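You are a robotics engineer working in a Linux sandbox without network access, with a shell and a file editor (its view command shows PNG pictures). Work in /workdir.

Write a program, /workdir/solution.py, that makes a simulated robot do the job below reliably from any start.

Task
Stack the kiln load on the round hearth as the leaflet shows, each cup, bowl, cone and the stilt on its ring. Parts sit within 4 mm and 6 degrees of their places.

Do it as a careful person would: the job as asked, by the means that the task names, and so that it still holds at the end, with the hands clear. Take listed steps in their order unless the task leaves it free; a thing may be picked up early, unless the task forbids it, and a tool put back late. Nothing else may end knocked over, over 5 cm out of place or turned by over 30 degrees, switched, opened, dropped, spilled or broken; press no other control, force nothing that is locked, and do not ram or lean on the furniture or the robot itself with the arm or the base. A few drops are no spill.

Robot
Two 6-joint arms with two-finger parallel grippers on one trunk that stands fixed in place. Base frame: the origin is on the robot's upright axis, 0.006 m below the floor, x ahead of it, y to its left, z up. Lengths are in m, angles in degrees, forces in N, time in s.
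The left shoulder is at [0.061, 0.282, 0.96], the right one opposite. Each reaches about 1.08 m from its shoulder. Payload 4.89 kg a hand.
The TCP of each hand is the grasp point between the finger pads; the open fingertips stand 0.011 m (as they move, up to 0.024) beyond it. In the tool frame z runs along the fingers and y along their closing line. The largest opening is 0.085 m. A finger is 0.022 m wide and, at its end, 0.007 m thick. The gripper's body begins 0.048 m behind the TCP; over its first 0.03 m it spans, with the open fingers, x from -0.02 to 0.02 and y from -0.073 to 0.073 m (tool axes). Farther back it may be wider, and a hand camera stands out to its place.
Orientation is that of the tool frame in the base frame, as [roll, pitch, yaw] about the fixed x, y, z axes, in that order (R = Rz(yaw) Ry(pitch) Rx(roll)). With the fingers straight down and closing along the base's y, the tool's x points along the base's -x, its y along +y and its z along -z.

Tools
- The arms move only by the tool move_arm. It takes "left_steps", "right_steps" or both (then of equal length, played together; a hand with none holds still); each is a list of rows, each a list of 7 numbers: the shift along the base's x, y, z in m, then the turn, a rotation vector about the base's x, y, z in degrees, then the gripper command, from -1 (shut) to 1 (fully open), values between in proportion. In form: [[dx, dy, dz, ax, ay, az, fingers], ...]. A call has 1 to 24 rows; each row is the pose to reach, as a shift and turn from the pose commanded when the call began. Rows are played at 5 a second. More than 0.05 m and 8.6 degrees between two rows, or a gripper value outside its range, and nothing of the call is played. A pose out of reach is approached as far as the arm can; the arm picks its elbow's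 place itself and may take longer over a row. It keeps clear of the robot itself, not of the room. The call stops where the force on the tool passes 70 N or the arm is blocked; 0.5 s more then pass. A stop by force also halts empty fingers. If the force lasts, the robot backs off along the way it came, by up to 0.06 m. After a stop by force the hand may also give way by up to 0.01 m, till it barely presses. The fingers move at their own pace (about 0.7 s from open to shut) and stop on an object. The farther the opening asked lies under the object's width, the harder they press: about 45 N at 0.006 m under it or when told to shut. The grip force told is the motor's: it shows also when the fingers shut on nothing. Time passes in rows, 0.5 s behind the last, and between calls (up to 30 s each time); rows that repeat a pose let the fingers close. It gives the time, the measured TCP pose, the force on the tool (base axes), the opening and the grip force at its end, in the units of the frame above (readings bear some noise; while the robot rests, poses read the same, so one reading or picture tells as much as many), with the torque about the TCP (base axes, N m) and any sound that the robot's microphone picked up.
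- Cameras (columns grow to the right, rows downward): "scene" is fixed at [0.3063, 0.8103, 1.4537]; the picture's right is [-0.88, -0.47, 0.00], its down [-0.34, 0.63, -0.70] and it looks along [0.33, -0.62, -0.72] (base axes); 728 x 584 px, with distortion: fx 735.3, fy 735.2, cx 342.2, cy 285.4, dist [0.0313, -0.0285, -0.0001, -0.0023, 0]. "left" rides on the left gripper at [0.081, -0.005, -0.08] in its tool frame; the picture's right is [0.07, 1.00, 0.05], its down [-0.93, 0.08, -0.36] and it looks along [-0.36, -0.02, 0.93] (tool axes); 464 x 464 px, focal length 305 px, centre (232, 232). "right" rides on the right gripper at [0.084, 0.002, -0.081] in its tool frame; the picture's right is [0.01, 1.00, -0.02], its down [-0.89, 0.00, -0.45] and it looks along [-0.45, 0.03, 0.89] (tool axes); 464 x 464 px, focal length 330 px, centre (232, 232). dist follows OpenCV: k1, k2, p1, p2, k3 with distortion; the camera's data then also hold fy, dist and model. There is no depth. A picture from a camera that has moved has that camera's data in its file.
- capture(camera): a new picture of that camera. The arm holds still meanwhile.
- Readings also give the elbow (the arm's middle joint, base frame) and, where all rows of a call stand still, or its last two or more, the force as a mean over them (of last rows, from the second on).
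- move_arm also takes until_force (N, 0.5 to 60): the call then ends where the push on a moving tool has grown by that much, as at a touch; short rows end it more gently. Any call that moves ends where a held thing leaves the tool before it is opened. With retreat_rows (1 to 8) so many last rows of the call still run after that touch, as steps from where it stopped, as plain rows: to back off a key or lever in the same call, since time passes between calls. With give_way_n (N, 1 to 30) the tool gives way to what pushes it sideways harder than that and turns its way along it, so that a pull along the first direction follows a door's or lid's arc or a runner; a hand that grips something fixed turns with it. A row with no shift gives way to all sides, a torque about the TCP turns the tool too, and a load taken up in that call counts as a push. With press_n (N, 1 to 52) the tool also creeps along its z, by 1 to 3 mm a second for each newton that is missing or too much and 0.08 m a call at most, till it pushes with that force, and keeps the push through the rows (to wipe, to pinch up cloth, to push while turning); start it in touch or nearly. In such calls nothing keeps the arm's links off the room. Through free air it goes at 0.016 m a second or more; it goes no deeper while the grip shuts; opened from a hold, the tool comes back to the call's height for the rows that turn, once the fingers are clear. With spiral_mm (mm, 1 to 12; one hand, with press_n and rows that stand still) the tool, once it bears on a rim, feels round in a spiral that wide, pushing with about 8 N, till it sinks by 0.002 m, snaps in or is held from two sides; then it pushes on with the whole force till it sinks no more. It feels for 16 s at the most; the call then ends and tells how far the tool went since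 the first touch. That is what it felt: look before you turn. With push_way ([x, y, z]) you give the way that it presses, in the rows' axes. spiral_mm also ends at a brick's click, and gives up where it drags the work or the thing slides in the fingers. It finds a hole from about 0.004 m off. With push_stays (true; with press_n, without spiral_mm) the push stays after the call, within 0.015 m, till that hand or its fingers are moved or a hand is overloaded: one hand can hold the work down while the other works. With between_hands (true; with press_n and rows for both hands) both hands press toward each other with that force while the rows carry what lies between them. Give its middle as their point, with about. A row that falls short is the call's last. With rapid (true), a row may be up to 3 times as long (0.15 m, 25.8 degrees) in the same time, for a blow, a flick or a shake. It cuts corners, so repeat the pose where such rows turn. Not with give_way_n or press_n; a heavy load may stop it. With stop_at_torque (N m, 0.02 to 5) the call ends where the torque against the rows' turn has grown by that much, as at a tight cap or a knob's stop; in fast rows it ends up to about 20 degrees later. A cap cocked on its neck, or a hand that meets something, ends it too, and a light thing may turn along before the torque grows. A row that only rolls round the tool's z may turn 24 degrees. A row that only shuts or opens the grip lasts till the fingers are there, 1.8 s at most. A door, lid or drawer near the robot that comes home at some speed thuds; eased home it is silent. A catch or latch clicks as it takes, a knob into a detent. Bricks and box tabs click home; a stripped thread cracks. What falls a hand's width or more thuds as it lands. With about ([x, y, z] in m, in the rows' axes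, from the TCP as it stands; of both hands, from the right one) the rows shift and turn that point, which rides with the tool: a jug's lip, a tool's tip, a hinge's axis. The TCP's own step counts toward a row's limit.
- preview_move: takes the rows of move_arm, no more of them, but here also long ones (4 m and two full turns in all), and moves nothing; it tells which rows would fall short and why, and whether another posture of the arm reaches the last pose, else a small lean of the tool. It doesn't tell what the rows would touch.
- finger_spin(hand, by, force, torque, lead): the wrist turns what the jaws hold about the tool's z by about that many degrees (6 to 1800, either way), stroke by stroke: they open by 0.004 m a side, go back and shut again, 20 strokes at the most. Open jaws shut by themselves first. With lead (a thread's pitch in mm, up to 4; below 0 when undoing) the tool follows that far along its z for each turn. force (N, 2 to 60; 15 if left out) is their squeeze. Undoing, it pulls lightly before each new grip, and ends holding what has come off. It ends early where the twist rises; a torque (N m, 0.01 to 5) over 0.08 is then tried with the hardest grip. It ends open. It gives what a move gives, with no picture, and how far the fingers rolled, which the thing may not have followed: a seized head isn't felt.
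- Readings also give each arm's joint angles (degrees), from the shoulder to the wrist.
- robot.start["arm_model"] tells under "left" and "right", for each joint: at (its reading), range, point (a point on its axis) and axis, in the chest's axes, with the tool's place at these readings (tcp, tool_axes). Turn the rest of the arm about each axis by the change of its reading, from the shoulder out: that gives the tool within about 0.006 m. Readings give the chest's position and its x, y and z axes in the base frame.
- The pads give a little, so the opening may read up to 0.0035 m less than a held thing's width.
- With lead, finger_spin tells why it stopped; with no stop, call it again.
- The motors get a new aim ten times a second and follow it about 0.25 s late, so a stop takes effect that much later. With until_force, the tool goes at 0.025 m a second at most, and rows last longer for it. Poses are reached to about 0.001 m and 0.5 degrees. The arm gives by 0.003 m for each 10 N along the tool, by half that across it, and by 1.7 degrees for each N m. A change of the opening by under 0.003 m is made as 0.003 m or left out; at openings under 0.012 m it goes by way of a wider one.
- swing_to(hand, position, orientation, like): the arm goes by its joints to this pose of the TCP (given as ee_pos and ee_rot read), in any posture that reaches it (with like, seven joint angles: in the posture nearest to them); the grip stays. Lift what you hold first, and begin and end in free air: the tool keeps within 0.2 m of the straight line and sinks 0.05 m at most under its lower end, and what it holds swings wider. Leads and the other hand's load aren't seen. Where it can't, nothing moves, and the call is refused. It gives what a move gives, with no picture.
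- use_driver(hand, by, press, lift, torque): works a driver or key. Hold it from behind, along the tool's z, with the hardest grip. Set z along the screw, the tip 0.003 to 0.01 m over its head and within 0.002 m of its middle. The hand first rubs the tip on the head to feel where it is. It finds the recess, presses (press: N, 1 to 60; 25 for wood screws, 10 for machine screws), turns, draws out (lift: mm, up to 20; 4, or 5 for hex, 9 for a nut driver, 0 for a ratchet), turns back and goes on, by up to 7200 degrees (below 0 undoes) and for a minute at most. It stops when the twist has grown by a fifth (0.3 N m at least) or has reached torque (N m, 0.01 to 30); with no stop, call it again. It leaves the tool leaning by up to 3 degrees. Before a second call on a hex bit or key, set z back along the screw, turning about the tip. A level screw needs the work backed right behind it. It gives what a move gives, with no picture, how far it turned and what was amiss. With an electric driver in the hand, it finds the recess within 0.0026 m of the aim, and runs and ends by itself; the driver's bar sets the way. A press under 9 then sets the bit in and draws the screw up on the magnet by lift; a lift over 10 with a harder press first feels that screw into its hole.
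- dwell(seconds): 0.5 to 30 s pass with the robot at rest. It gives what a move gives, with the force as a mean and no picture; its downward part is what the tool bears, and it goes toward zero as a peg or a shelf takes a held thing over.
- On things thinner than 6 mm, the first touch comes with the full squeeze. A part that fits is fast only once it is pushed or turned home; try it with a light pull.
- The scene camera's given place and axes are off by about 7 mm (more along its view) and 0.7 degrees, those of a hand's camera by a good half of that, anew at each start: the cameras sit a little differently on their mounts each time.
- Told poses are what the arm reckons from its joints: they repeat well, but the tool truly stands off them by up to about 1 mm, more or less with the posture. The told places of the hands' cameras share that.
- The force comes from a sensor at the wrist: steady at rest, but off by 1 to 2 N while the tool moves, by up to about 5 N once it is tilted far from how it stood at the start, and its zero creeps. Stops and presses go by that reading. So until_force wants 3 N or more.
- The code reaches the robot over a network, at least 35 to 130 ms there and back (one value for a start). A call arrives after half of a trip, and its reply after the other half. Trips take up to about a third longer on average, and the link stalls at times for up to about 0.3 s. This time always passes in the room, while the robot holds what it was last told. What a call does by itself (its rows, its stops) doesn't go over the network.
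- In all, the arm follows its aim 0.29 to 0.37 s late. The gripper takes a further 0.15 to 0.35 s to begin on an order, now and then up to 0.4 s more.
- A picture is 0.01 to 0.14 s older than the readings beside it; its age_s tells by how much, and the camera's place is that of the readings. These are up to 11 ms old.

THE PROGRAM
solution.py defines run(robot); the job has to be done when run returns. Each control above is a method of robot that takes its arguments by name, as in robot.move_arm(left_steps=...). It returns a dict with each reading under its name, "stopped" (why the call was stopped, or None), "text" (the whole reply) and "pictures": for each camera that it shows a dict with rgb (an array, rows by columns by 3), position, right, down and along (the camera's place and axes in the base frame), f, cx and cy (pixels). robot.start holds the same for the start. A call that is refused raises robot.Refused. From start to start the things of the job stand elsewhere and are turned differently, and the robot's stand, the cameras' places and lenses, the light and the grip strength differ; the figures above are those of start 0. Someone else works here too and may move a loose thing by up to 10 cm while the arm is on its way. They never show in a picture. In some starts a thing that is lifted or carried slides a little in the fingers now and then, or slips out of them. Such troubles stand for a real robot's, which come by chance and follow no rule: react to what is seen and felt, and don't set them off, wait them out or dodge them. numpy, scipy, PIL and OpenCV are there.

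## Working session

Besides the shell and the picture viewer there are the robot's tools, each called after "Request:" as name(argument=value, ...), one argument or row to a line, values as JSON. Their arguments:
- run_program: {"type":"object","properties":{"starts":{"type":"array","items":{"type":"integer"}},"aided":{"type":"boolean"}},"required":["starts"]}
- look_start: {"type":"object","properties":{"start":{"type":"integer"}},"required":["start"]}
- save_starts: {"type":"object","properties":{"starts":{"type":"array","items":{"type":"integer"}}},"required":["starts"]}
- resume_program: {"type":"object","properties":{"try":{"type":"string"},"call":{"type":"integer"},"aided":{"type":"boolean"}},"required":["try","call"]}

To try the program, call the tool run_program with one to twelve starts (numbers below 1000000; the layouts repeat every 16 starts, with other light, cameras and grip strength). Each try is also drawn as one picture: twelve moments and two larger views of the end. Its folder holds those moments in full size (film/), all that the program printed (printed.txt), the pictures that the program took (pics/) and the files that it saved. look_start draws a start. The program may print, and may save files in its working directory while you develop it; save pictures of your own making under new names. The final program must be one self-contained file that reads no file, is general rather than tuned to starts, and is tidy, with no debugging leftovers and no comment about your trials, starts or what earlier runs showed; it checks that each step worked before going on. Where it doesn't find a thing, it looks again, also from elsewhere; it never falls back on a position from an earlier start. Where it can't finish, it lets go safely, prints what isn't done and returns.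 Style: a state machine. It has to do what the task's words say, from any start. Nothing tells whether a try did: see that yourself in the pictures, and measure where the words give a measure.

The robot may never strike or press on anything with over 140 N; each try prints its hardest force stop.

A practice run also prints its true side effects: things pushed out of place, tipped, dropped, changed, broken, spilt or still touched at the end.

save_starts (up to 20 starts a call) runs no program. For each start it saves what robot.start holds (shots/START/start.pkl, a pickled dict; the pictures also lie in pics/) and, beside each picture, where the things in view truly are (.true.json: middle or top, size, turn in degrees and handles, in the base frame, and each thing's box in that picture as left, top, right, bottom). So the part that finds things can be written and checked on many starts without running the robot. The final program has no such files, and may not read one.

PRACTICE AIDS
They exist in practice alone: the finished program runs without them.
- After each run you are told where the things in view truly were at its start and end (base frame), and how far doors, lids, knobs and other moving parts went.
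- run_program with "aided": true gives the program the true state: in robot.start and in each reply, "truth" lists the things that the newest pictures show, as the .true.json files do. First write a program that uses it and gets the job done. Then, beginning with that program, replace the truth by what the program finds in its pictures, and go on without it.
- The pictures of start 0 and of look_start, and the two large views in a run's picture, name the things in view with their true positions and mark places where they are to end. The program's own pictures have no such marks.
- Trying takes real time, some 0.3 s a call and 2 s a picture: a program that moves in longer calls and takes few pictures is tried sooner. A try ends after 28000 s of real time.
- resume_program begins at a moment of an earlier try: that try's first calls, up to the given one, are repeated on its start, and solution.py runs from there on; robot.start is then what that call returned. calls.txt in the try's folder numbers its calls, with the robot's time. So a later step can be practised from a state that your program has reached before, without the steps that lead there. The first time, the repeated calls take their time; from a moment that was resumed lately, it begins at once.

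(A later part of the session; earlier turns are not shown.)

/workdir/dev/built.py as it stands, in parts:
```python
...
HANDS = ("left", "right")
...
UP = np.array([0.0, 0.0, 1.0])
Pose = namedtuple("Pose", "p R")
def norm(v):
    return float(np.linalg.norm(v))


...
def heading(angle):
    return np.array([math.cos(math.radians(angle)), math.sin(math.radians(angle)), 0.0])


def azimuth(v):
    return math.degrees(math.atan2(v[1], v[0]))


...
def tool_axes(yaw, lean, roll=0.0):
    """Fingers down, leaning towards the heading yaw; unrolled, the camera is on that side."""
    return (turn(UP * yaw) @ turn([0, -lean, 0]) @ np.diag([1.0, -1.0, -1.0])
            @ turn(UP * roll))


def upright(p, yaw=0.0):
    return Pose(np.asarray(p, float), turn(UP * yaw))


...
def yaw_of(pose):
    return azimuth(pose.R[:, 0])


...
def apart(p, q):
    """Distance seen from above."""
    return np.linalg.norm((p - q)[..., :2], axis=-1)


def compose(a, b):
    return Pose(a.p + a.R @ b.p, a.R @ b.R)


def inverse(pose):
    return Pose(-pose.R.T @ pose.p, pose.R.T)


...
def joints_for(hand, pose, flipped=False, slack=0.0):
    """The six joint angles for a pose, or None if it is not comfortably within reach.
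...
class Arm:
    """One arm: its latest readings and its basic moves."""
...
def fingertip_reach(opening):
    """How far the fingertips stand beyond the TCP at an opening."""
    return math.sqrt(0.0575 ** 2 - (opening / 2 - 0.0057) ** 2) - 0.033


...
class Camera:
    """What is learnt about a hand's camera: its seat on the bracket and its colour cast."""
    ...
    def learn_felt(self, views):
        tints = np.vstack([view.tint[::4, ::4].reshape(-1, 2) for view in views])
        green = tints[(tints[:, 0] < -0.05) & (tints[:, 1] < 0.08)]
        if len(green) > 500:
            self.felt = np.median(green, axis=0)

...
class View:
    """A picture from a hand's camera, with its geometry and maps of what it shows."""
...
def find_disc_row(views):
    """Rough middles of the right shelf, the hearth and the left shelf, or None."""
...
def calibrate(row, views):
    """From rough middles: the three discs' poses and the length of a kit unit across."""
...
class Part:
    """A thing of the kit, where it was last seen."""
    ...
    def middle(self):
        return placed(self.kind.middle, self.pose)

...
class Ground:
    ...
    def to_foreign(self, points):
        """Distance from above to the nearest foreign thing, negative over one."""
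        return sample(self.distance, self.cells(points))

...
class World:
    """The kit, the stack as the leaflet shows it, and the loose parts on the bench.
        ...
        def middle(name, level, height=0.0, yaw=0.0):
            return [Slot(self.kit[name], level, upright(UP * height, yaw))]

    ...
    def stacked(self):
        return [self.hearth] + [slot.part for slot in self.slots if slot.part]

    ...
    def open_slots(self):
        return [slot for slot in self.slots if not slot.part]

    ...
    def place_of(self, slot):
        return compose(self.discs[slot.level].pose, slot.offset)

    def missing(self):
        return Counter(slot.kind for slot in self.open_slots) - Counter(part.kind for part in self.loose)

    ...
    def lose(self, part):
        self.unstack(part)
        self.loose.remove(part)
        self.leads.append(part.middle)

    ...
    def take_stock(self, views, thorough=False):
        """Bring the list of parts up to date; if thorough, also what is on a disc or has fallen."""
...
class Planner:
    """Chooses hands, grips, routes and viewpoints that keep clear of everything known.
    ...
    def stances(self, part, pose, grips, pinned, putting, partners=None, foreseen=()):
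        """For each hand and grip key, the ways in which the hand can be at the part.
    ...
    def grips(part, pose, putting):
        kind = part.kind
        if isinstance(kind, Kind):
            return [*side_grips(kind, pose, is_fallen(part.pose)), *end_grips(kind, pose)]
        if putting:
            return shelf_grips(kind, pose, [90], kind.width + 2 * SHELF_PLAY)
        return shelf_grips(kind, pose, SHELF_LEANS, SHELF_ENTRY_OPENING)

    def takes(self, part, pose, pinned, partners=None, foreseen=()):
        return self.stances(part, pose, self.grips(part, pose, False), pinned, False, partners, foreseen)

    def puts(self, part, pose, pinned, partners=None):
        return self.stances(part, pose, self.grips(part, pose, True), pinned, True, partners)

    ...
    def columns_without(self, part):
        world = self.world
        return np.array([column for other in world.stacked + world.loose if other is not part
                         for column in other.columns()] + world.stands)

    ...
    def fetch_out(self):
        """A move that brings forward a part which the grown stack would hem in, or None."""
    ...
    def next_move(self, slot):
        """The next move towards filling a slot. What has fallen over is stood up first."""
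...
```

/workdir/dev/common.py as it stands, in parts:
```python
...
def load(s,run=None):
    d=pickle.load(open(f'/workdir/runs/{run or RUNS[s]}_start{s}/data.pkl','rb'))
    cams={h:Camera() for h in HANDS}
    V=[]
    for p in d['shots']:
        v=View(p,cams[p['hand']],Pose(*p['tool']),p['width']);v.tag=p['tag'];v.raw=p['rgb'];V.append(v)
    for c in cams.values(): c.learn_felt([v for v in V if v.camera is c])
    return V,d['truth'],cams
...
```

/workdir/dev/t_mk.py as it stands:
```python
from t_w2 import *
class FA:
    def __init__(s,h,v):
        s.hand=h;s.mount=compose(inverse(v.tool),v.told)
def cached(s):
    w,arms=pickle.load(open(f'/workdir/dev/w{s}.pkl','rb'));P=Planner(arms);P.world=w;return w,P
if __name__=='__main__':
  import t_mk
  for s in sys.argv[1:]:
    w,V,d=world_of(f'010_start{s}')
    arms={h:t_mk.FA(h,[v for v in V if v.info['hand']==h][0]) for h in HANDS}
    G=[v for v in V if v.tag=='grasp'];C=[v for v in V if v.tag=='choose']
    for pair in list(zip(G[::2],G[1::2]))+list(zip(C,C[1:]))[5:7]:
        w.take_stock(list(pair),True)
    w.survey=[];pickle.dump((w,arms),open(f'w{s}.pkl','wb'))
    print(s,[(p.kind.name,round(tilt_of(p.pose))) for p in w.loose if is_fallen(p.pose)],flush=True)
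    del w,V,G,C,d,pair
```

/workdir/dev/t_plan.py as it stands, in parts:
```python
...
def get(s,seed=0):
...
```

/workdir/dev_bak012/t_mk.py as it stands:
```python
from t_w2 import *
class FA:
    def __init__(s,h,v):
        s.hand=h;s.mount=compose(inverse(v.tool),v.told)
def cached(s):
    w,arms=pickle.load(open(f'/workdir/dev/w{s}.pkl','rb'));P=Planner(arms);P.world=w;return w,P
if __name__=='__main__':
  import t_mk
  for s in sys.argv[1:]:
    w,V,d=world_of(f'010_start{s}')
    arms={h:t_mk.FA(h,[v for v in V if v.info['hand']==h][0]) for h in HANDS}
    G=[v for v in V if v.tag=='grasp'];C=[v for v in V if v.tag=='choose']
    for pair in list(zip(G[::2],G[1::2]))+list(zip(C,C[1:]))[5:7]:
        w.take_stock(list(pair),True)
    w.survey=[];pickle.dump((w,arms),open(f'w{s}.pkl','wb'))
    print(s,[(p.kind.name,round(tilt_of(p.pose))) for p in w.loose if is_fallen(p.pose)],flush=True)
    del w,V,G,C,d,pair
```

Request:
run_program(
  starts=[1600,2417,3330,4163,5124,6407,7209,8011,9612,10413,11214,12015],
)

```text
start 1600: the program ran to its end; ended at 935 s after 390 calls; force stops 0; side effects: none; picture: runs/018_start1600/film.png
truly, at the start (base frame, m): witness cone middle [0.607, 0.021, 0.699], turned -88.0 degrees; raw-glazed cup middle [0.677, 0.284, 0.705], turned -39.0 degrees; tall kiln prop middle [0.708, 0.347, 0.721], turned 93.0 degrees; raw-glazed cup middle [0.767, 0.577, 0.705], turned -150.0 degrees; tall kiln prop middle [0.753, -0.122, 0.721], turned 23.0 degrees; raw-glazed cup middle [0.63, 0.153, 0.705], turned 153.0 degrees; tall kiln prop middle [0.569, 0.338, 0.721], turned 168.0 degrees; kiln shelf middle [0.838, 0.443, 0.717], turned -116.0 degrees; witness cone middle [0.707, 0.2, 0.699], turned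 83.0 degrees; raw-glazed bowl middle [0.678, 0.024, 0.694], turned -73.0 degrees; short kiln prop middle [0.588, 0.54, 0.715], turned -66.0 degrees; raw-glazed bowl middle [0.688, -0.076, 0.694], turned 39.0 degrees; short kiln prop middle [0.744, -0.197, 0.715], turned 119.0 degrees; raw-glazed bowl middle [0.67, -0.2, 0.694], turned -136.0 degrees; short kiln prop middle [0.727, -0.246, 0.715], turned -155.0 degrees; kiln shelf middle [0.896, -0.092, 0.717], turned -64.0 degrees
truly, at the end (base frame, m): kiln shelf middle [0.866, 0.13, 0.847], turned -112.0 degrees; short kiln prop middle [0.933, 0.102, 0.823], turned -119.0 degrees; short kiln prop middle [0.855, 0.204, 0.823], turned 172.0 degrees; short kiln prop middle [0.806, 0.085, 0.823], turned -163.0 degrees; raw-glazed pot middle [0.867, 0.13, 0.889], turned -113.0 degrees; mould collar middle [0.573, 0.661, 0.687], turned -128.0 degrees
The kiln load is stacked.

start 2417: the program ran to its end; ended at 1030 s after 408 calls; force stops 0; side effects: none; picture: runs/018_start2417/film.png
truly, at the start (base frame, m): witness cone middle [1.013, 0.163, 0.783], turned -87.0 degrees; raw-glazed cup middle [0.612, 0.5, 0.79], turned -150.0 degrees; tall kiln prop middle [0.732, -0.377, 0.808], turned 139.0 degrees; raw-glazed cup middle [0.767, 0.525, 0.79], turned 119.0 degrees; tall kiln prop middle [0.616, 0.396, 0.808], turned -162.0 degrees; raw-glazed cup middle [0.811, -0.378, 0.79], turned 173.0 degrees; tall kiln prop middle [0.551, 0.339, 0.808], turned -90.0 degrees; kiln shelf middle [0.829, 0.341, 0.802], turned -96.0 degrees; witness cone middle [0.666, -0.329, 0.783], turned 7.0 degrees; raw-glazed bowl middle [0.587, 0.146, 0.778], turned -62.0 degrees; short kiln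 prop middle [0.672, -0.384, 0.801], turned 155.0 degrees; raw-glazed bowl middle [0.665, 0.064, 0.778], turned 27.0 degrees; short kiln prop middle [0.658, 0.246, 0.801], turned 168.0 degrees; raw-glazed bowl middle [0.654, -0.22, 0.778], turned -90.0 degrees; short kiln prop middle [0.584, 0.228, 0.801], turned -124.0 degrees; kiln shelf middle [0.948, -0.237, 0.802], turned -60.0 degrees
truly, at the end (base frame, m): raw-glazed cup middle [0.888, 0.119, 0.824], turned 179.0 degrees; tall kiln prop middle [0.823, 0.116, 0.842], turned -146.0 degrees; raw-glazed cup middle [0.819, 0.05, 0.824], turned -156.0 degrees; kiln shelf middle [0.875, 0.064, 0.95], turned -75.0 degrees; raw-glazed bowl middle [0.818, 0.05, 0.901], turned -63.0 degrees; short kiln prop middle [0.823, 0.116, 0.924], turned -175.0 degrees; short kiln prop middle [0.855, -0.006, 0.924], turned 153.0 degrees; raw-glazed bowl middle [0.889, 0.12, 0.901], turned -60.0 degrees; short kiln prop middle [0.944, 0.082, 0.924], turned -125.0 degrees; kiln shelf middle [0.875, 0.065, 0.876], turned -75.0 degrees; kiln stilt middle [0.871, 0.067, 0.964], turned 45.0 degrees; raw-glazed pot middle [0.874, 0.065, 0.997], turned 41.0 degrees; mould collar middle [0.628, 0.589, 0.768], turned -87.0 degrees; nylon spacer middle [0.764, 0.602, 0.765], turned -30.0 degrees; wing nut middle [0.794, 0.654, 0.771], turned -80.0 degrees
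The kiln load is stacked.

start 3330: the program ran to its end; ended at 1046 s after 425 calls; force stops 0; side effects: none; picture: runs/018_start3330/film.png
truly, at the start (base frame, m): witness cone middle [0.668, -0.237, 0.741], turned -164.0 degrees; raw-glazed cup middle [0.708, 0.242, 0.747], turned 161.0 degrees; tall kiln prop middle [0.758, -0.226, 0.761], turned -168.0 degrees; raw-glazed cup middle [0.797, 0.335, 0.747], turned 176.0 degrees; tall kiln prop middle [0.667, -0.135, 0.761], turned -163.0 degrees; raw-glazed cup middle [0.722, -0.033, 0.747], turned 7.0 degrees; tall kiln prop middle [0.743, -0.386, 0.761], turned 163.0 degrees; kiln shelf middle [0.91, 0.148, 0.759], turned -124.0 degrees; witness cone middle [0.768, 0.284, 0.741], turned 131.0 degrees; raw-glazed bowl middle [0.749, 0.091, 0.737], turned 26.0 degrees; short kiln prop middle [0.675, -0.062, 0.755], turned -26.0 degrees; raw-glazed bowl middle [0.739, -0.16, 0.737], turned -146.0 degrees; short kiln prop middle [0.73, -0.282, 0.755], turned 49.0 degrees; raw-glazed bowl middle [0.663, -0.353, 0.737], turned -73.0 degrees; short kiln prop middle [0.688, 0.086, 0.755], turned -94.0 degrees; kiln shelf middle [0.933, -0.27, 0.759], turned -81.0 degrees
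truly, at the end (base frame, m): tall kiln prop middle [0.867, -0.095, 0.787], turned -161.0 degrees; kiln shelf middle [0.922, -0.063, 0.813], turned -120.0 degrees; short kiln prop middle [0.977, -0.094, 0.85], turned -46.0 degrees; short kiln prop middle [0.922, 0.001, 0.85], turned 65.0 degrees; short kiln prop middle [0.867, -0.094, 0.85], turned -109.0 degrees; kiln shelf middle [0.923, -0.062, 0.87], turned -120.0 degrees; kiln stilt middle [0.92, -0.064, 0.882], turned 120.0 degrees; raw-glazed pot middle [0.924, -0.062, 0.907], turned -57.0 degrees; clamp bar middle [0.734, 0.723, 0.729], turned -95.0 degrees
The kiln load is stacked.

start 4163: the program ran to its end; ended at 345 s after 146 calls; force stops 0; side effects: none; picture: runs/018_start4163/film.png
truly, at the start (base frame, m): witness cone middle [0.787, -0.041, 0.72], turned -131.0 degrees; raw-glazed cup middle [0.65, -0.449, 0.726], turned 68.0 degrees; tall kiln prop middle [0.735, -0.474, 0.742], turned -123.0 degrees; raw-glazed cup middle [0.977, 0.131, 0.726], turned 174.0 degrees; tall kiln prop middle [0.663, -0.355, 0.742], turned 79.0 degrees; raw-glazed cup middle [0.746, 0.116, 0.726], turned 106.0 degrees; tall kiln prop middle [0.739, -0.383, 0.742], turned -119.0 degrees; kiln shelf middle [0.945, -0.021, 0.736], turned -110.0 degrees; witness cone middle [0.821, 0.046, 0.72], turned -103.0 degrees; raw-glazed bowl middle [0.711, -0.082, 0.715], turned 135.0 degrees; short kiln prop middle [0.751, -0.146, 0.735], turned 50.0 degrees; raw-glazed bowl middle [0.747, 0.035, 0.715], turned -9.0 degrees; short kiln prop middle [0.799, -0.556, 0.735], turned -31.0 degrees; raw-glazed bowl middle [0.677, -0.517, 0.715], turned -134.0 degrees; short kiln prop middle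 [0.807, 0.148, 0.735], turned 161.0 degrees; kiln shelf middle [0.897, -0.454, 0.736], turned -76.0 degrees
truly, at the end (base frame, m): witness cone middle [0.875, -0.227, 0.75], turned -109.0 degrees; raw-glazed cup middle [0.887, -0.277, 0.755], turned 82.0 degrees; tall kiln prop middle [0.735, -0.474, 0.742], turned -123.0 degrees; raw-glazed cup middle [1.036, 0.053, 0.726], turned 175.0 degrees; tall kiln prop middle [0.663, -0.355, 0.742], turned 79.0 degrees; raw-glazed cup middle [0.912, -0.191, 0.755], turned 90.0 degrees; tall kiln prop middle [0.739, -0.383, 0.742], turned -119.0 degrees; kiln shelf middle [0.945, -0.021, 0.736], turned -110.0 degrees; witness cone middle [0.821, 0.046, 0.72], turned -103.0 degrees; raw-glazed bowl middle [0.711, -0.082, 0.715], turned 135.0 degrees; short kiln prop middle [0.751, -0.146, 0.735], turned 50.0 degrees; raw-glazed bowl middle [0.747, 0.035, 0.715], turned -9.0 degrees; short kiln prop middle [0.799, -0.556, 0.735], turned -31.0 degrees; raw-glazed bowl middle [0.677, -0.517, 0.715], turned -134.0 degrees; short kiln prop middle [0.807, 0.148, 0.735], turned 161.0 degrees; kiln shelf middle [0.897, -0.454, 0.736], turned -76.0 degrees
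Not done: 1 x cup over the hearth, 3 x tall prop over the hearth, 1 x shelf over the hearth, 1 x cone over the lower shelf, 3 x bowl over the lower shelf, 3 x short prop over the lower shelf, 1 x shelf over the lower shelf, 1 x stilt over the upper shelf, 1 x pot over the upper shelf

start 5124: the program ran to its end; ended at 961 s after 401 calls; force stops 0; side effects: none; picture: runs/018_start5124/film.png
truly, at the start (base frame, m): witness cone middle [0.706, -0.445, 0.823], turned -36.0 degrees; raw-glazed cup middle [0.619, -0.461, 0.83], turned -24.0 degrees; tall kiln prop middle [0.986, 0.219, 0.847], turned 82.0 degrees; raw-glazed cup middle [0.676, 0.039, 0.83], turned -74.0 degrees; tall kiln prop middle [0.707, -0.265, 0.847], turned 30.0 degrees; raw-glazed cup middle [0.697, -0.622, 0.83], turned 41.0 degrees; tall kiln prop middle [0.735, 0.093, 0.847], turned -110.0 degrees; kiln shelf middle [0.944, 0.029, 0.843], turned -134.0 degrees; witness cone middle [0.653, -0.092, 0.823], turned 180.0 degrees; raw-glazed bowl middle [0.602, -0.349, 0.818], turned -18.0 degrees; short kiln prop middle [0.572, -0.621, 0.839], turned -112.0 degrees; raw-glazed bowl middle [0.709, -0.148, 0.818], turned 167.0 degrees; short kiln prop middle [0.69, 0.219, 0.839], turned 159.0 degrees; raw-glazed bowl middle [0.756, 0.199, 0.818], turned 130.0 degrees; short kiln prop middle [0.588, -0.549, 0.839], turned 32.0 degrees; kiln shelf middle [0.842, -0.545, 0.843], turned -81.0 degrees
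truly, at the end (base frame, m): tall kiln prop middle [0.82, -0.155, 0.878], turned 66.0 degrees; raw-glazed cup middle [0.886, -0.152, 0.861], turned -91.0 degrees; kiln shelf middle [0.87, -0.207, 0.909], turned 164.0 degrees; short kiln prop middle [0.821, -0.156, 0.953], turned -69.0 degrees; raw-glazed bowl middle [0.886, -0.152, 0.932], turned -179.0 degrees; short kiln prop middle [0.94, -0.19, 0.953], turned 129.0 degrees; short kiln prop middle [0.85, -0.276, 0.953], turned 60.0 degrees; kiln shelf middle [0.871, -0.206, 0.977], turned -76.0 degrees; kiln stilt middle [0.875, -0.205, 0.99], turned -76.0 degrees; raw-glazed pot middle [0.871, -0.206, 1.021], turned -9.0 degrees
The kiln load is stacked.

start 6407: the program ran to its end; ended at 997 s after 419 calls; force stops 0; side effects: none; picture: runs/018_start6407/film.png
truly, at the start (base frame, m): witness cone middle [0.721, -0.024, 0.741], turned 108.0 degrees; raw-glazed cup middle [0.603, 0.215, 0.746], turned -98.0 degrees; tall kiln prop middle [0.611, 0.464, 0.761], turned 85.0 degrees; raw-glazed cup middle [0.551, 0.437, 0.746], turned 77.0 degrees; tall kiln prop middle [0.709, 0.103, 0.761], turned -85.0 degrees; raw-glazed cup middle [0.704, 0.182, 0.746], turned -149.0 degrees; tall kiln prop middle [0.649, 0.439, 0.761], turned 81.0 degrees; kiln shelf middle [0.835, 0.369, 0.759], turned -90.0 degrees; witness cone middle [0.654, -0.119, 0.741], turned -109.0 degrees; raw-glazed bowl middle [0.744, -0.251, 0.736], turned 124.0 degrees; short kiln prop middle [0.816, -0.282, 0.754], turned 178.0 degrees; raw-glazed bowl middle [0.704, -0.12, 0.736], turned -160.0 degrees; short kiln prop middle [0.681, -0.215, 0.754], turned -59.0 degrees; raw-glazed bowl middle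 [0.605, 0.349, 0.736], turned 135.0 degrees; short kiln prop middle [0.766, -0.306, 0.754], turned 30.0 degrees; kiln shelf middle [0.908, -0.127, 0.759], turned -69.0 degrees
truly, at the end (base frame, m): tall kiln prop middle [0.837, 0.101, 0.787], turned 61.0 degrees; tall kiln prop middle [0.928, 0.164, 0.787], turned -80.0 degrees; kiln shelf middle [0.902, 0.105, 0.873], turned -145.0 degrees; short kiln prop middle [0.837, 0.1, 0.852], turned -161.0 degrees; short kiln prop middle [0.929, 0.163, 0.852], turned -23.0 degrees; raw-glazed bowl middle [0.872, 0.147, 0.834], turned 110.0 degrees; short kiln prop middle [0.938, 0.053, 0.852], turned 50.0 degrees; kiln shelf middle [0.901, 0.106, 0.814], turned -25.0 degrees; kiln stilt middle [0.902, 0.108, 0.884], turned -25.0 degrees; raw-glazed pot middle [0.902, 0.104, 0.91], turned -71.0 degrees; mould foot middle [0.548, 0.654, 0.736], turned -93.0 degrees; mould collar middle [0.639, 0.531, 0.73], turned -94.0 degrees; mould half middle [0.7, 0.706, 0.749], turned -29.0 degrees
The kiln load is stacked.

start 7209: the program ran to its end; ended at 963 s after 409 calls; force stops 0; side effects: none; picture: runs/018_start7209/film.png
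truly, at the start (base frame, m): witness cone middle [0.636, 0.307, 0.667], turned 82.0 degrees; raw-glazed cup middle [0.71, 0.131, 0.672], turned 112.0 degrees; tall kiln prop middle [0.727, -0.091, 0.686], turned -61.0 degrees; raw-glazed cup middle [0.751, 0.059, 0.672], turned -150.0 degrees; tall kiln prop middle [0.623, 0.223, 0.686], turned 137.0 degrees; raw-glazed cup middle [0.646, 0.384, 0.672], turned 113.0 degrees; tall kiln prop middle [0.785, -0.103, 0.686], turned 57.0 degrees; kiln shelf middle [0.877, 0.358, 0.684], turned -106.0 degrees; witness cone middle [0.758, -0.035, 0.667], turned 176.0 degrees; raw-glazed bowl middle [0.705, 0.328, 0.662], turned -148.0 degrees; short kiln prop middle [0.859, -0.232, 0.68], turned -88.0 degrees; raw-glazed bowl middle [0.745, -0.171, 0.662], turned 101.0 degrees; short kiln prop middle [0.627, 0.437, 0.68], turned 89.0 degrees; raw-glazed bowl middle [0.776, -0.243, 0.662], turned -29.0 degrees; short kiln prop middle [0.813, -0.134, 0.68], turned -50.0 degrees; kiln shelf middle [0.966, -0.139, 0.684], turned -51.0 degrees
truly, at the end (base frame, m): raw-glazed cup middle [0.936, 0.196, 0.698], turned -141.0 degrees; tall kiln prop middle [0.875, 0.199, 0.712], turned 145.0 degrees; raw-glazed cup middle [0.864, 0.141, 0.698], turned 62.0 degrees; kiln shelf middle [0.916, 0.146, 0.797], turned -81.0 degrees; raw-glazed bowl middle [0.936, 0.196, 0.758], turned -155.0 degrees; short kiln prop middle [0.891, 0.084, 0.776], turned -50.0 degrees; short kiln prop middle [0.983, 0.156, 0.776], turned 67.0 degrees; raw-glazed bowl middle [0.864, 0.138, 0.758], turned -7.0 degrees; short kiln prop middle [0.875, 0.2, 0.776], turned 34.0 degrees; kiln shelf middle [0.916, 0.147, 0.739], turned -82.0 degrees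; kiln stilt middle [0.915, 0.143, 0.808], turned 159.0 degrees; raw-glazed pot middle [0.915, 0.146, 0.834], turned 50.0 degrees
The kiln load is stacked.

start 8011: the program ran to its end; ended at 1082 s after 419 calls; force stops 0; side effects: none; picture: runs/018_start8011/film.png
truly, at the start (base frame, m): witness cone middle [0.726, 0.183, 0.77], turned 63.0 degrees; raw-glazed cup middle [0.716, -0.142, 0.776], turned -140.0 degrees; tall kiln prop middle [0.703, -0.259, 0.793], turned 138.0 degrees; raw-glazed cup middle [0.728, -0.204, 0.776], turned -108.0 degrees; tall kiln prop middle [0.681, -0.006, 0.793], turned -86.0 degrees; raw-glazed cup middle [0.662, -0.303, 0.776], turned 173.0 degrees; tall kiln prop middle [0.827, 0.288, 0.793], turned -122.0 degrees; kiln shelf middle [0.97, 0.164, 0.79], turned -122.0 degrees; witness cone middle [0.73, -0.002, 0.77], turned -62.0 degrees; raw-glazed bowl middle [0.637, -0.212, 0.765], turned 0.0 degrees; short kiln prop middle [0.799, 0.052, 0.786], turned -54.0 degrees; raw-glazed bowl middle [0.643, -0.058, 0.765], turned -159.0 degrees; short kiln prop middle [0.786, 0.151, 0.786], turned -62.0 degrees; raw-glazed bowl middle [0.707, -0.458, 0.765], turned 175.0 degrees; short kiln prop middle [0.609, -0.387, 0.786], turned 90.0 degrees; kiln shelf middle [0.907, -0.36, 0.79], turned -57.0 degrees
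truly, at the end (base frame, m): witness cone middle [0.939, -0.11, 0.801], turned -73.0 degrees; tall kiln prop middle [1.014, -0.088, 0.824], turned 155.0 degrees; raw-glazed cup middle [0.878, -0.127, 0.807], turned -107.0 degrees; raw-glazed cup middle [0.952, -0.049, 0.807], turned -170.0 degrees; tall kiln prop middle [0.881, -0.057, 0.824], turned -165.0 degrees; kiln shelf middle [0.938, -0.111, 0.922], turned 166.0 degrees; raw-glazed bowl middle [0.879, -0.128, 0.877], turned 1.0 degrees; short kiln prop middle [1.014, -0.088, 0.898], turned -68.0 degrees; short kiln prop middle [0.881, -0.056, 0.898], turned -76.0 degrees; raw-glazed bowl middle [0.952, -0.05, 0.877], turned -153.0 degrees; short kiln prop middle [0.919, -0.187, 0.898], turned 107.0 degrees; kiln shelf middle [0.938, -0.11, 0.855], turned -74.0 degrees; kiln stilt middle [0.936, -0.108, 0.935], turned 46.0 degrees; raw-glazed pot middle [0.938, -0.11, 0.965], turned 68.0 degrees
The kiln load is stacked.

start 9612: the program ran to its end; ended at 908 s after 395 calls; force stops 0; side effects: none; picture: runs/018_start9612/film.png
truly, at the start (base frame, m): witness cone middle [0.724, -0.514, 0.743], turned -130.0 degrees; raw-glazed cup middle [0.722, -0.339, 0.749], turned 146.0 degrees; tall kiln prop middle [0.73, -0.604, 0.766], turned -45.0 degrees; raw-glazed cup middle [0.675, -0.382, 0.749], turned 77.0 degrees; tall kiln prop middle [0.813, -0.031, 0.766], turned -41.0 degrees; raw-glazed cup middle [0.763, -0.261, 0.749], turned 69.0 degrees; tall kiln prop middle [0.763, 0.017, 0.766], turned 97.0 degrees; kiln shelf middle [1.018, -0.021, 0.762], turned -117.0 degrees; witness cone middle [0.655, -0.65, 0.743], turned -177.0 degrees; raw-glazed bowl middle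 [0.844, 0.089, 0.738], turned -85.0 degrees; short kiln prop middle [0.74, -0.441, 0.759], turned -175.0 degrees; raw-glazed bowl middle [0.861, 0.187, 0.738], turned 15.0 degrees; short kiln prop middle [0.793, 0.136, 0.759], turned -16.0 degrees; raw-glazed bowl middle [0.659, -0.572, 0.738], turned 91.0 degrees; short kiln prop middle [0.783, -0.177, 0.759], turned -71.0 degrees; kiln shelf middle [0.887, -0.555, 0.762], turned -70.0 degrees
truly, at the end (base frame, m): raw-glazed cup middle [0.967, -0.282, 0.78], turned 95.0 degrees; tall kiln prop middle [0.912, -0.238, 0.797], turned -67.0 degrees; raw-glazed cup middle [0.864, -0.289, 0.78], turned 57.0 degrees; tall kiln prop middle [0.855, -0.357, 0.797], turned 70.0 degrees; kiln shelf middle [0.919, -0.315, 0.896], turned -116.0 degrees; witness cone middle [0.918, -0.314, 0.774], turned -114.0 degrees; short kiln prop middle [0.987, -0.348, 0.872], turned -170.0 degrees; raw-glazed bowl middle [0.865, -0.288, 0.851], turned -10.0 degrees; short kiln prop middle [0.913, -0.237, 0.872], turned -42.0 degrees; raw-glazed bowl middle [0.968, -0.28, 0.851], turned 126.0 degrees; short kiln prop middle [0.855, -0.357, 0.872], turned -82.0 degrees; kiln shelf middle [0.919, -0.314, 0.828], turned -116.0 degrees; kiln stilt middle [0.918, -0.309, 0.91], turned 3.0 degrees; raw-glazed pot middle [0.919, -0.316, 0.94], turned -27.0 degrees
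The kiln load is stacked.

start 10413: the program ran to its end; ended at 978 s after 400 calls; force stops 0; side effects: none; picture: runs/018_start10413/film.png
truly, at the start (base frame, m): witness cone middle [0.735, 0.113, 0.802], turned -89.0 degrees; raw-glazed cup middle [0.645, 0.12, 0.808], turned -94.0 degrees; tall kiln prop middle [0.657, 0.197, 0.825], turned 106.0 degrees; raw-glazed cup middle [0.805, 0.417, 0.808], turned -24.0 degrees; tall kiln prop middle [0.718, -0.254, 0.825], turned -5.0 degrees; raw-glazed cup middle [0.71, -0.162, 0.808], turned 21.0 degrees; tall kiln prop middle [0.757, 0.392, 0.825], turned -156.0 degrees; kiln shelf middle [0.92, 0.268, 0.822], turned -127.0 degrees; witness cone middle [0.655, -0.14, 0.802], turned 151.0 degrees; raw-glazed bowl middle [0.67, -0.335, 0.796], turned -65.0 degrees; short kiln prop middle [0.766, -0.322, 0.817], turned 180.0 degrees; raw-glazed bowl middle [0.643, -0.07, 0.796], turned -41.0 degrees; short kiln prop middle [0.656, 0.31, 0.817], turned 95.0 degrees; raw-glazed bowl middle [0.741, -0.406, 0.796], turned 172.0 degrees; short kiln prop middle [0.721, 0.239, 0.817], turned 102.0 degrees; kiln shelf middle [0.943, -0.276, 0.822], turned -75.0 degrees
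truly, at the end (base frame, m): tall kiln prop middle [0.928, -0.091, 0.856], turned 80.0 degrees; tall kiln prop middle [0.817, -0.038, 0.856], turned 14.0 degrees; raw-glazed cup middle [0.863, -0.082, 0.839], turned -4.0 degrees; kiln shelf middle [0.888, -0.033, 0.955], turned -146.0 degrees; short kiln prop middle [0.816, -0.038, 0.931], turned -162.0 degrees; short kiln prop middle [0.928, -0.092, 0.931], turned 69.0 degrees; raw-glazed bowl middle [0.864, -0.084, 0.91], turned -169.0 degrees; short kiln prop middle [0.919, 0.031, 0.931], turned 91.0 degrees; kiln shelf middle [0.887, -0.033, 0.887], turned -26.0 degrees; kiln stilt middle [0.89, -0.037, 0.968], turned -146.0 degrees; raw-glazed pot middle [0.888, -0.033, 0.998], turned -109.0 degrees; mould foot middle [0.638, 0.627, 0.793], turned -53.0 degrees; clamp bar middle [0.641, 0.834, 0.786], turned -84.0 degrees; mould collar middle [0.707, 0.516, 0.788], turned -82.0 degrees; mould half middle [0.772, 0.634, 0.81], turned -92.0 degrees; nylon spacer middle [0.794, 0.557, 0.785], turned -106.0 degrees
The kiln load is stacked.

start 11214: the program ran to its end; ended at 1092 s after 428 calls; force stops 0; side effects: none; picture: runs/018_start11214/film.png
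truly, at the start (base frame, m): witness cone middle [0.787, 0.209, 0.753], turned 156.0 degrees; raw-glazed cup middle [0.701, 0.181, 0.758], turned -139.0 degrees; tall kiln prop middle [0.737, 0.235, 0.773], turned -150.0 degrees; raw-glazed cup middle [0.54, -0.031, 0.758], turned 86.0 degrees; tall kiln prop middle [0.856, 0.229, 0.773], turned 178.0 degrees; raw-glazed cup middle [0.453, -0.091, 0.758], turned 120.0 degrees; tall kiln prop middle [0.942, 0.329, 0.773], turned 41.0 degrees; kiln shelf middle [0.908, 0.1, 0.77], turned -173.0 degrees; witness cone middle [0.38, -0.087, 0.753], turned -71.0 degrees; raw-glazed bowl middle [0.579, 0.086, 0.748], turned -109.0 degrees; short kiln prop middle [0.818, 0.337, 0.766], turned 126.0 degrees; raw-glazed bowl middle [0.471, -0.004, 0.748], turned -147.0 degrees; short kiln prop middle [0.805, 0.249, 0.766], turned 103.0 degrees; raw-glazed bowl middle [0.409, -0.136, 0.748], turned 122.0 degrees; short kiln prop middle [0.541, 0.034, 0.766], turned -41.0 degrees; kiln shelf middle [0.618, -0.218, 0.77], turned -130.0 degrees
truly, at the end (base frame, m): raw-glazed cup middle [0.821, -0.055, 0.785], turned -149.0 degrees; raw-glazed cup middle [0.737, -0.016, 0.785], turned 77.0 degrees; tall kiln prop middle [0.796, 0.004, 0.799], turned 16.0 degrees; kiln shelf middle [0.769, -0.058, 0.885], turned -144.0 degrees; raw-glazed bowl middle [0.737, -0.015, 0.846], turned -88.0 degrees; short kiln prop middle [0.797, 0.004, 0.864], turned 100.0 degrees; short kiln prop middle [0.7, -0.066, 0.864], turned 78.0 degrees; raw-glazed bowl middle [0.822, -0.054, 0.846], turned 112.0 degrees; short kiln prop middle [0.808, -0.115, 0.864], turned -50.0 degrees; kiln shelf middle [0.768, -0.059, 0.826], turned -145.0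 degrees; kiln stilt middle [0.771, -0.062, 0.896], turned -144.0 degrees; raw-glazed pot middle [0.77, -0.058, 0.922], turned -145.0 degrees
The kiln load is stacked.

start 12015: the program ran to its end; ended at 1062 s after 419 calls; force stops 0; side effects: none; picture: runs/018_start12015/film.png
truly, at the start (base frame, m): witness cone middle [0.646, -0.273, 0.787], turned -171.0 degrees; raw-glazed cup middle [0.679, -0.106, 0.793], turned 32.0 degrees; tall kiln prop middle [0.643, -0.524, 0.809], turned -36.0 degrees; raw-glazed cup middle [0.557, -0.419, 0.793], turned -19.0 degrees; tall kiln prop middle [0.878, 0.251, 0.809], turned -148.0 degrees; raw-glazed cup middle [0.67, 0.049, 0.793], turned 44.0 degrees; tall kiln prop middle [0.666, -0.331, 0.809], turned 70.0 degrees; kiln shelf middle [0.917, 0.065, 0.807], turned -143.0 degrees; witness cone middle [0.709, 0.225, 0.787], turned -80.0 degrees; raw-glazed bowl middle [0.592, -0.184, 0.782], turned 4.0 degrees; short kiln prop middle [0.769, 0.273, 0.802], turned -55.0 degrees; raw-glazed bowl middle [0.6, -0.32, 0.782], turned 167.0 degrees; short kiln prop middle [0.647, -0.432, 0.802], turned -87.0 degrees; raw-glazed bowl middle [0.535, -0.505, 0.782], turned -27.0 degrees; short kiln prop middle [0.736, -0.02, 0.802], turned 138.0 degrees; kiln shelf middle [0.796, -0.467, 0.807], turned -73.0 degrees
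truly, at the end (base frame, m): tall kiln prop middle [0.9, -0.112, 0.84], turned 6.0 degrees; raw-glazed cup middle [0.837, -0.088, 0.823], turned 9.0 degrees; tall kiln prop middle [0.772, -0.106, 0.84], turned -166.0 degrees; kiln shelf middle [0.835, -0.146, 0.938], turned 177.0 degrees; short kiln prop middle [0.772, -0.106, 0.914], turned -71.0 degrees; raw-glazed bowl middle [0.838, -0.088, 0.893], turned -175.0 degrees; short kiln prop middle [0.901, -0.112, 0.914], turned -58.0 degrees; short kiln prop middle [0.831, -0.22, 0.914], turned 121.0 degrees; kiln shelf middle [0.835, -0.146, 0.871], turned -63.0 degrees; kiln stilt middle [0.835, -0.151, 0.951], turned 177.0 degrees; raw-glazed pot middle [0.836, -0.146, 0.981], turned 72.0 degrees
The kiln load is stacked.
```

```bash
cd /workdir/dev && cat > t_fin.py <<'EOF'
from common import *
def load_final(name):
    """views of a try made with the final file (tool poses from the camera poses)"""
    s=int(name.split('start')[1]);cams={h:Camera() for h in HANDS};V=[]
    st=pickle.load(open(f'/workdir/shots/{s}/start.pkl','rb'));st.setdefault('stopped',None)
    class R: start=st
    arms={h:Arm(R,h) for h in HANDS}
    for f in sorted(glob.glob(f'/workdir/runs/{name}/pics/*.png')):
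        if '/000' in f: continue
        h=f.split('_')[-1][:-4];p=json.load(open(f[:-3]+'json'));p['rgb']=cv2.imread(f)[:,:,::-1]
        cam=Pose(np.array(p['position']),np.column_stack([p['right'],p['down'],p['along']]))
        V.append(View(p,cams[h],compose(cam,inverse(arms[h].mount)),.085));V[-1].raw=p['rgb'];V[-1].hand=h
    for c in cams.values(): c.learn_felt([v for v in V[:6] if v.camera is c])
    w=World(*calibrate(find_disc_row(V[:6]),V[:26]),V[:26]);P=Planner(arms);P.world=w
    return w,V,P
EOF
ls ../runs/018_start4163/pics/*.png | wc -l; ls ../runs/018_start4163/pics/*.png | tail -12 | xargs -n1 basename | tr '\n' ' '; python3 - <<'EOF'
import cv2,glob,numpy as np
f=sorted(glob.glob('/workdir/runs/018_start4163/pics/*.png'))[-8:]
im=[cv2.resize(cv2.imread(x),(360,360)) for x in f]
cv2.imwrite('/tmp/o.png',np.vstack([np.hstack(im[:4]),np.hstack(im[4:])]))
EOF
```

```text
51
131_right.png 134_right.png 139_right.png 147_right.png 152_left.png 155_left.png 160_left.png 162_left.png 164_left.png 166_left.png 169_left.png 173_right.png 
```

Request:
save_starts(
  starts=[4163],
)

```text
shots/4163: start.pkl, pics/000_scene.true.json, pics/000_right.true.json, pics/000_left.true.json
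```

View /tmp/o.png

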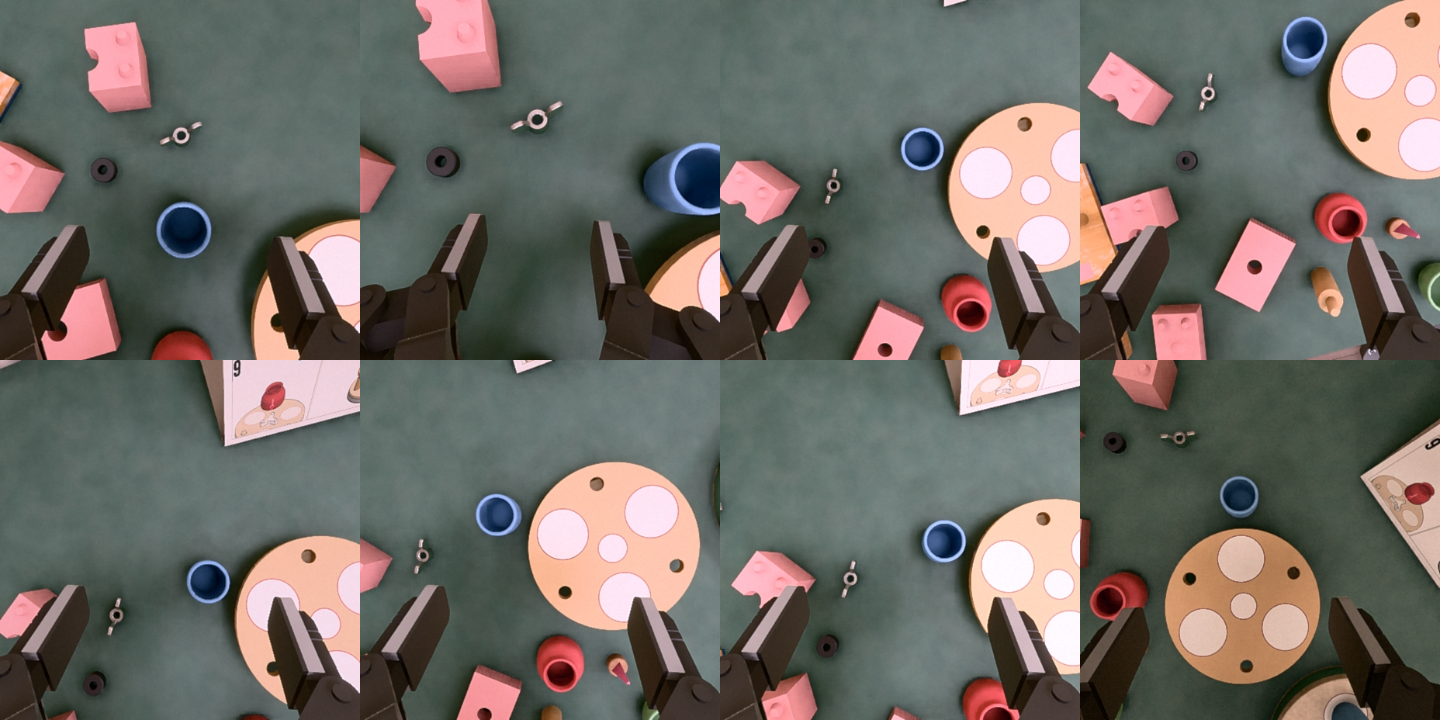

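```bash
cd /workdir/dev && cat > /tmp/t.py <<'EOF'
import sys; sys.path.insert(0,'/workdir/dev')
from t_fin import *
w,V,P=load_final('018_start4163');print(w.missing())
cup=max((p for p in w.loose if p.kind.name=='cup'),key=lambda p:p.middle[0])
for sl in w.slots[:3]:
    p=[p for p in w.loose if p.kind is sl.kind and p is not cup][0];w.loose.remove(p);p.pose=w.place_of(sl);sl.part=p
w.lose(cup);w.take_stock(V[-6:-4],True);cup=[p for p in w.loose if p.kind.name=='cup'][0];print(cup.pose.p,w.missing(),w.bench)
T=P.takes(cup,cup.pose,set());print({k:[(round(azimuth(s.tool.R[:,2])),round(s.cost,1)) for s in v] for k,v in T.items()})
U=P.puts(cup,w.place_of(w.open_slots[0]),set());print(list(U))
print(P.next_move(w.open_slots[0]))
for lean in (35,45,50,55,60,65,70,75):
    print(lean,[(h[0],spin) for h in HANDS for spin in range(-90,90,5) for R in [tool_axes(spin,lean)] if joints_for(h,Pose(cup.pose.p+UP*cup.kind.grip_height-(fingertip_reach(cup.kind.width)-.004)*R[:,2],R)) is not None])
EOF
OMP_NUM_THREADS=1 python3 /tmp/t.py; cat t_plan.py t_route.py | head -70
```

```text
Counter()
[1.0363 0.0527 0.6981] Counter() 0.6980760815399704
{}
[('left', ((-45, np.float64(0.041091297329072046), 0.011), 0)), ('right', ((-45, np.float64(0.041091297329072046), 0.011), 0)), ('left', ((-25, np.float64(0.041091297329072046), 0.011), 0)), ('right', ((-25, np.float64(0.041091297329072046), 0.011), 0)), ('right', ((0, np.float64(0.041091297329072046), 0.011), 0)), ('right', ((15, np.float64(0.041091297329072046), 0.011), 0)), ('right', ((25, np.float64(0.041091297329072046), 0.011), 0)), ('right', ((35, np.float64(0.041091297329072046), 0.011), 0)), ('right', ((45, np.float64(0.041091297329072046), 0.004), 0)), ('right', ((50, np.float64(0.041091297329072046), 0.004), 0)), ('right', ((45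, np.float64(0.041091297329072046), 0.011), 0)), ('right', ((55, np.float64(0.041091297329072046), 0.011), 0)), ('right', ((55, np.float64(0.041091297329072046), 0.004), 0)), ('left', ((35, np.float64(0.041091297329072046), 0.011), 0)), ('left', ((45, np.float64(0.041091297329072046), 0.011), 0)), ('left', ((55, np.float64(0.041091297329072046), 0.011), 0)), ('left', ((45, np.float64(0.041091297329072046), 0.004), 0)), ('left', ((50, np.float64(0.041091297329072046), 0.004), 0)), ('left', ((55, np.float64(0.041091297329072046), 0.004), 0)), ('left', ((25, np.float64(0.041091297329072046), 0.011), 0))]
None
35 [('l', -45), ('l', -40), ('l', -35), ('l', -30), ('l', -25), ('l', 0)]
45 [('l', -55), ('l', -50), ('l', -45), ('l', -40), ('l', -35), ('l', -30), ('l', -25), ('l', 0), ('l', 5), ('l', 10)]
50 [('l', -60), ('l', -55), ('l', -50), ('l', -45), ('l', -40), ('l', -35), ('l', -30), ('l', -25), ('l', 0), ('l', 5), ('l', 10)]
55 [('l', -60), ('l', -55), ('l', -50), ('l', -45), ('l', -40), ('l', -35), ('l', -30), ('l', 0), ('l', 5), ('l', 10)]
60 [('l', -60), ('l', -55), ('l', -50), ('l', -45), ('l', -40), ('l', -35), ('l', -30), ('l', 5), ('l', 10)]
65 [('l', -55), ('l', -50), ('l', -45), ('l', -40), ('l', -35), ('l', -30), ('l', 5)]
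70 [('l', -50), ('l', -45), ('l', -40), ('l', -35)]
75 [('l', -45), ('l', -40)]
from t_mk import *
import built
def get(s,seed=0):
    w,arms=pickle.load(open(f'/workdir/dev/W/{s}.pkl','rb'))
    off=np.zeros(3);w.ground.back=w.back
    if seed:
        r=np.random.default_rng(seed*100+s);off=r.uniform(-1,1,3)*[.025,.05,.02]
        w.hearth.pose=upright(w.hearth.pose.p,r.uniform(0,120));w.slots=w.lay_out()
        for p in w.loose: p.pose=upright(p.pose.p,r.uniform(0,360))
    built.shoulder=lambda h:np.array([0.06,0.42*SIDE[h],0.96])+off
    if w.missing(): w.loose.append(Part(w.kit['stilt'],upright([.8978,-.2711,w.bench],27.6+seed*37)))
    P=Planner(arms);P.world=w;return w,P
def play(w,P,until=None):
    out=[]
    for n in range(40):
        if not w.open_slots or (until and until(w)): break
        sl=w.open_slots[0];m=(P.fetch_out() if not w.uncovered else None) or P.next_move(sl)
        if m is None: out.append('FAIL '+str(sl));break
        if not m.slot or m.cost>2.5 or m.part.kind.name=='shelf': out.append('%s%s:%s%d/%.1f'%('' if m.slot else 'PARK-',m.part.kind.name[:4],m.hand[0],round(angle_between(m.take.tool.R[:,2],-UP)),m.cost))
        m.part.pose=m.goal
        if m.slot: w.loose.remove(m.part);sl.part=m.part
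    return out
if __name__=='__main__':
  for seed in eval(sys.argv[1]):
    for s in ([int(a) for a in sys.argv[2:]] or range(16)):
        w,P=get(s,seed);t0=time.time();out=play(w,P)
        print(seed,s,'%.0fs'%(time.time()-t0),' '.join(out),flush=True)
from t_plan import *
def setarm(arm,pose,fl=False):
    arm.pose=pose;arm.flipped=fl;arm.joints=built.joints_for(arm.hand,pose,fl,slack=3.5)
    arm.joint_path=lambda g:Arm.joint_path(arm,g)
def bad(arm,R): return sum(built.joints_for(arm.hand,r,arm.flipped,slack=4) is None for r in R)
for seed in eval(sys.argv[1]):
  for s in ([int(a) for a in sys.argv[2:]] or range(16)):
    w,P=get(s,seed);out=[];t0=time.time();far=-1
    for n in range(40):
        if not w.open_slots: break
        sl=w.open_slots[0];m=(P.fetch_out() if not w.uncovered else None) or P.next_move(sl)
        if m is None: out.append('FAIL '+str(sl));break
        arm=P.arms[m.hand];fl=m.part.kind.name=='shelf';sd=SIDE[m.hand]
        home=Pose(np.array([0.66,0.44*sd,max(1.05,w.bench+0.36)]),tool_axes(15*sd,65,90*sd)) if fl else rest_pose(m.hand)
        load=Part(m.part.kind,compose(inverse(m.put.tool),m.goal))
        for tag,a,b,l in (('in',home,m.take.tool,None),('carry',shelf_lift(m.take.tool)[-1] if fl else m.take.tool,m.put.tool,load),('out',m.put.tool,home,None)):
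            setarm(arm,a,fl)
            if tag=='carry': w.loose.remove(m.part)
            if tag=='out': m.part.pose=m.goal;w.loose.append(m.part)
            try:
                R=P.route(arm,b,l);far=max(far,max(w.ground.rearward(r.p) for r in R))
                if bad(arm,R): out.append('%s-%s:%d'%(m.part.kind.name,tag,bad(arm,R)))
            except Setback: out.append('%s-%s:REACH'%(m.part.kind.name,tag))
        if not m.slot or m.cost>3: out.append('%s%s/%.1f'%('' if m.slot else 'P-',m.part.kind.name[:4],m.cost))
        if m.slot: w.loose.remove(m.part);sl.part=m.part
    print(seed,s,'%.0fs far %.2f'%(time.time()-t0,far),' '.join(out),flush=True)
```

```bash
cd /workdir/dev && python3 - <<'EOF'
import pickle
st=pickle.load(open('/workdir/shots/4163/start.pkl','rb'))
m=st['arm_model']['left']
print([(j.get('range')) for j in (m['joints'] if 'joints' in m else m) if isinstance(j,dict)] or m)
EOF
cat > t_mc.py <<'EOF'
from t_plan import *
def cases(s,K=14):
    w,P=get(s,0);r=np.random.default_rng(s);out=[]
    for n in range(40):
        if not w.open_slots: break
        sl=w.open_slots[0];m=(P.fetch_out() if not w.uncovered else None) or P.next_move(sl)
        p=m.part
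        if isinstance(p.kind,Kind):
            cols=P.columns_without(p);k=0
            state=([(q.kind.name,tuple(q.pose)) for q in w.loose if q is not p],[(q.kind.name,tuple(q.pose)) for q in w.stacked])
            for _ in range(300):
                q=p.pose.p+heading(r.uniform(0,360))*r.uniform(.03,.1)
                if ((apart(q[:2],cols[:,:2])-cols[:,2]).min()>p.kind.radius+.006 and w.ground.to_foreign(q[None])[0]>p.kind.radius and apart(w.ground.standing_room,q).min()<.004
                    and min(norm(q+UP*.025-[.061,.282*sd,.96]) for sd in (1,-1))<1.08):
                    out.append((s,p.kind.name,q,yaw_of(p.pose),state));k+=1
                    if k==K: break
        p.pose=m.goal
        if m.slot: w.loose.remove(p);sl.part=p
    return out
def setup(w,c):
    s,name,q,yaw,(loose,stacked)=c
    w.loose=[Part(w.kit[n],Pose(*p)) for n,p in loose];st=[Part(w.kit[n],Pose(*p)) for n,p in stacked[1:]]
    for sl in w.slots: sl.part=st.pop(0) if st else None
    p=Part(w.kit[name],upright(q,yaw));w.loose.append(p);return p
if __name__=='__main__':
    bad=[];N=0
    for s in eval(sys.argv[1]):
        C=cases(s);w,P=get(s,0);b=[]
        for c in C:
            p=setup(w,c);N+=1
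            G=sorted(P.grips(p,p.pose,False),key=lambda g:g.cost)
            if not any(P.stances(p,p.pose,G[i:i+12],set(),False) for i in range(0,len(G),12)): b.append(c)
        print(s,len(C),dict(Counter(c[1] for c in b)),flush=True);bad+=b
    pickle.dump(bad,open(f'/tmp/bad{sys.argv[2]}.pkl','wb'));print(len(bad),N)
EOF
export OMP_NUM_THREADS=1
(timeout 570 python3 t_mc.py 'range(8)' 0 > /tmp/a.txt 2>&1 & timeout 570 python3 t_mc.py 'range(8,16)' 1 > /tmp/b.txt 2>&1; wait); cat /tmp/a.txt /tmp/b.txt
```

```text
{'at': [22.67, 30.69, 0.0, 76.67, 107.42, 89.97, 22.71], 'range': [[-170.0, 170.0], [-95.0, 112.0], [0.0, 0.0], [2.0, 164.0], [-66.0, 273.0], [-170.0, 170.0], [-175.0, 175.0]], 'point': [[0.06, 0.42, 0.0], [0.0068, 0.2927, 0.0], [0.0068, 0.2927, 0.0], [0.2575, 0.3299, 0.3655], [0.6027, 0.1857, 0.2485], [0.5537, 0.0686, 0.2485], [0.6461, 0.0299, 0.1486]], 'axis': [[0.0, 0.0, -1.0], [0.3854, 0.9227, 0.0], [0.0, 0.0, 0.0], [0.3854, 0.9227, 0.0], [-0.3854, -0.9227, 0.0], [0.9227, -0.3854, 0.0011], [-0.0007, 0.0009, 1.0]], 'slides': [False, False, False, False, False, False, False], 'tcp': [0.6462, 0.0298, 0.0066], 'tool_axes': [[-1.0, -0.0008, -0.0007], [-0.0008, 1.0, -0.0009], [0.0007, -0.0009, -1.0]]}
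0 224 {}
1 224 {}
2 252 {'pot': 3}
3 238 {'cup': 3}
4 224 {}
5 224 {}
6 252 {}
7 224 {'tall prop': 1}
7 1862
8 224 {}
9 238 {}
10 238 {}
11 238 {}
12 224 {}
13 224 {}
14 238 {}
15 238 {}
0 1862
```

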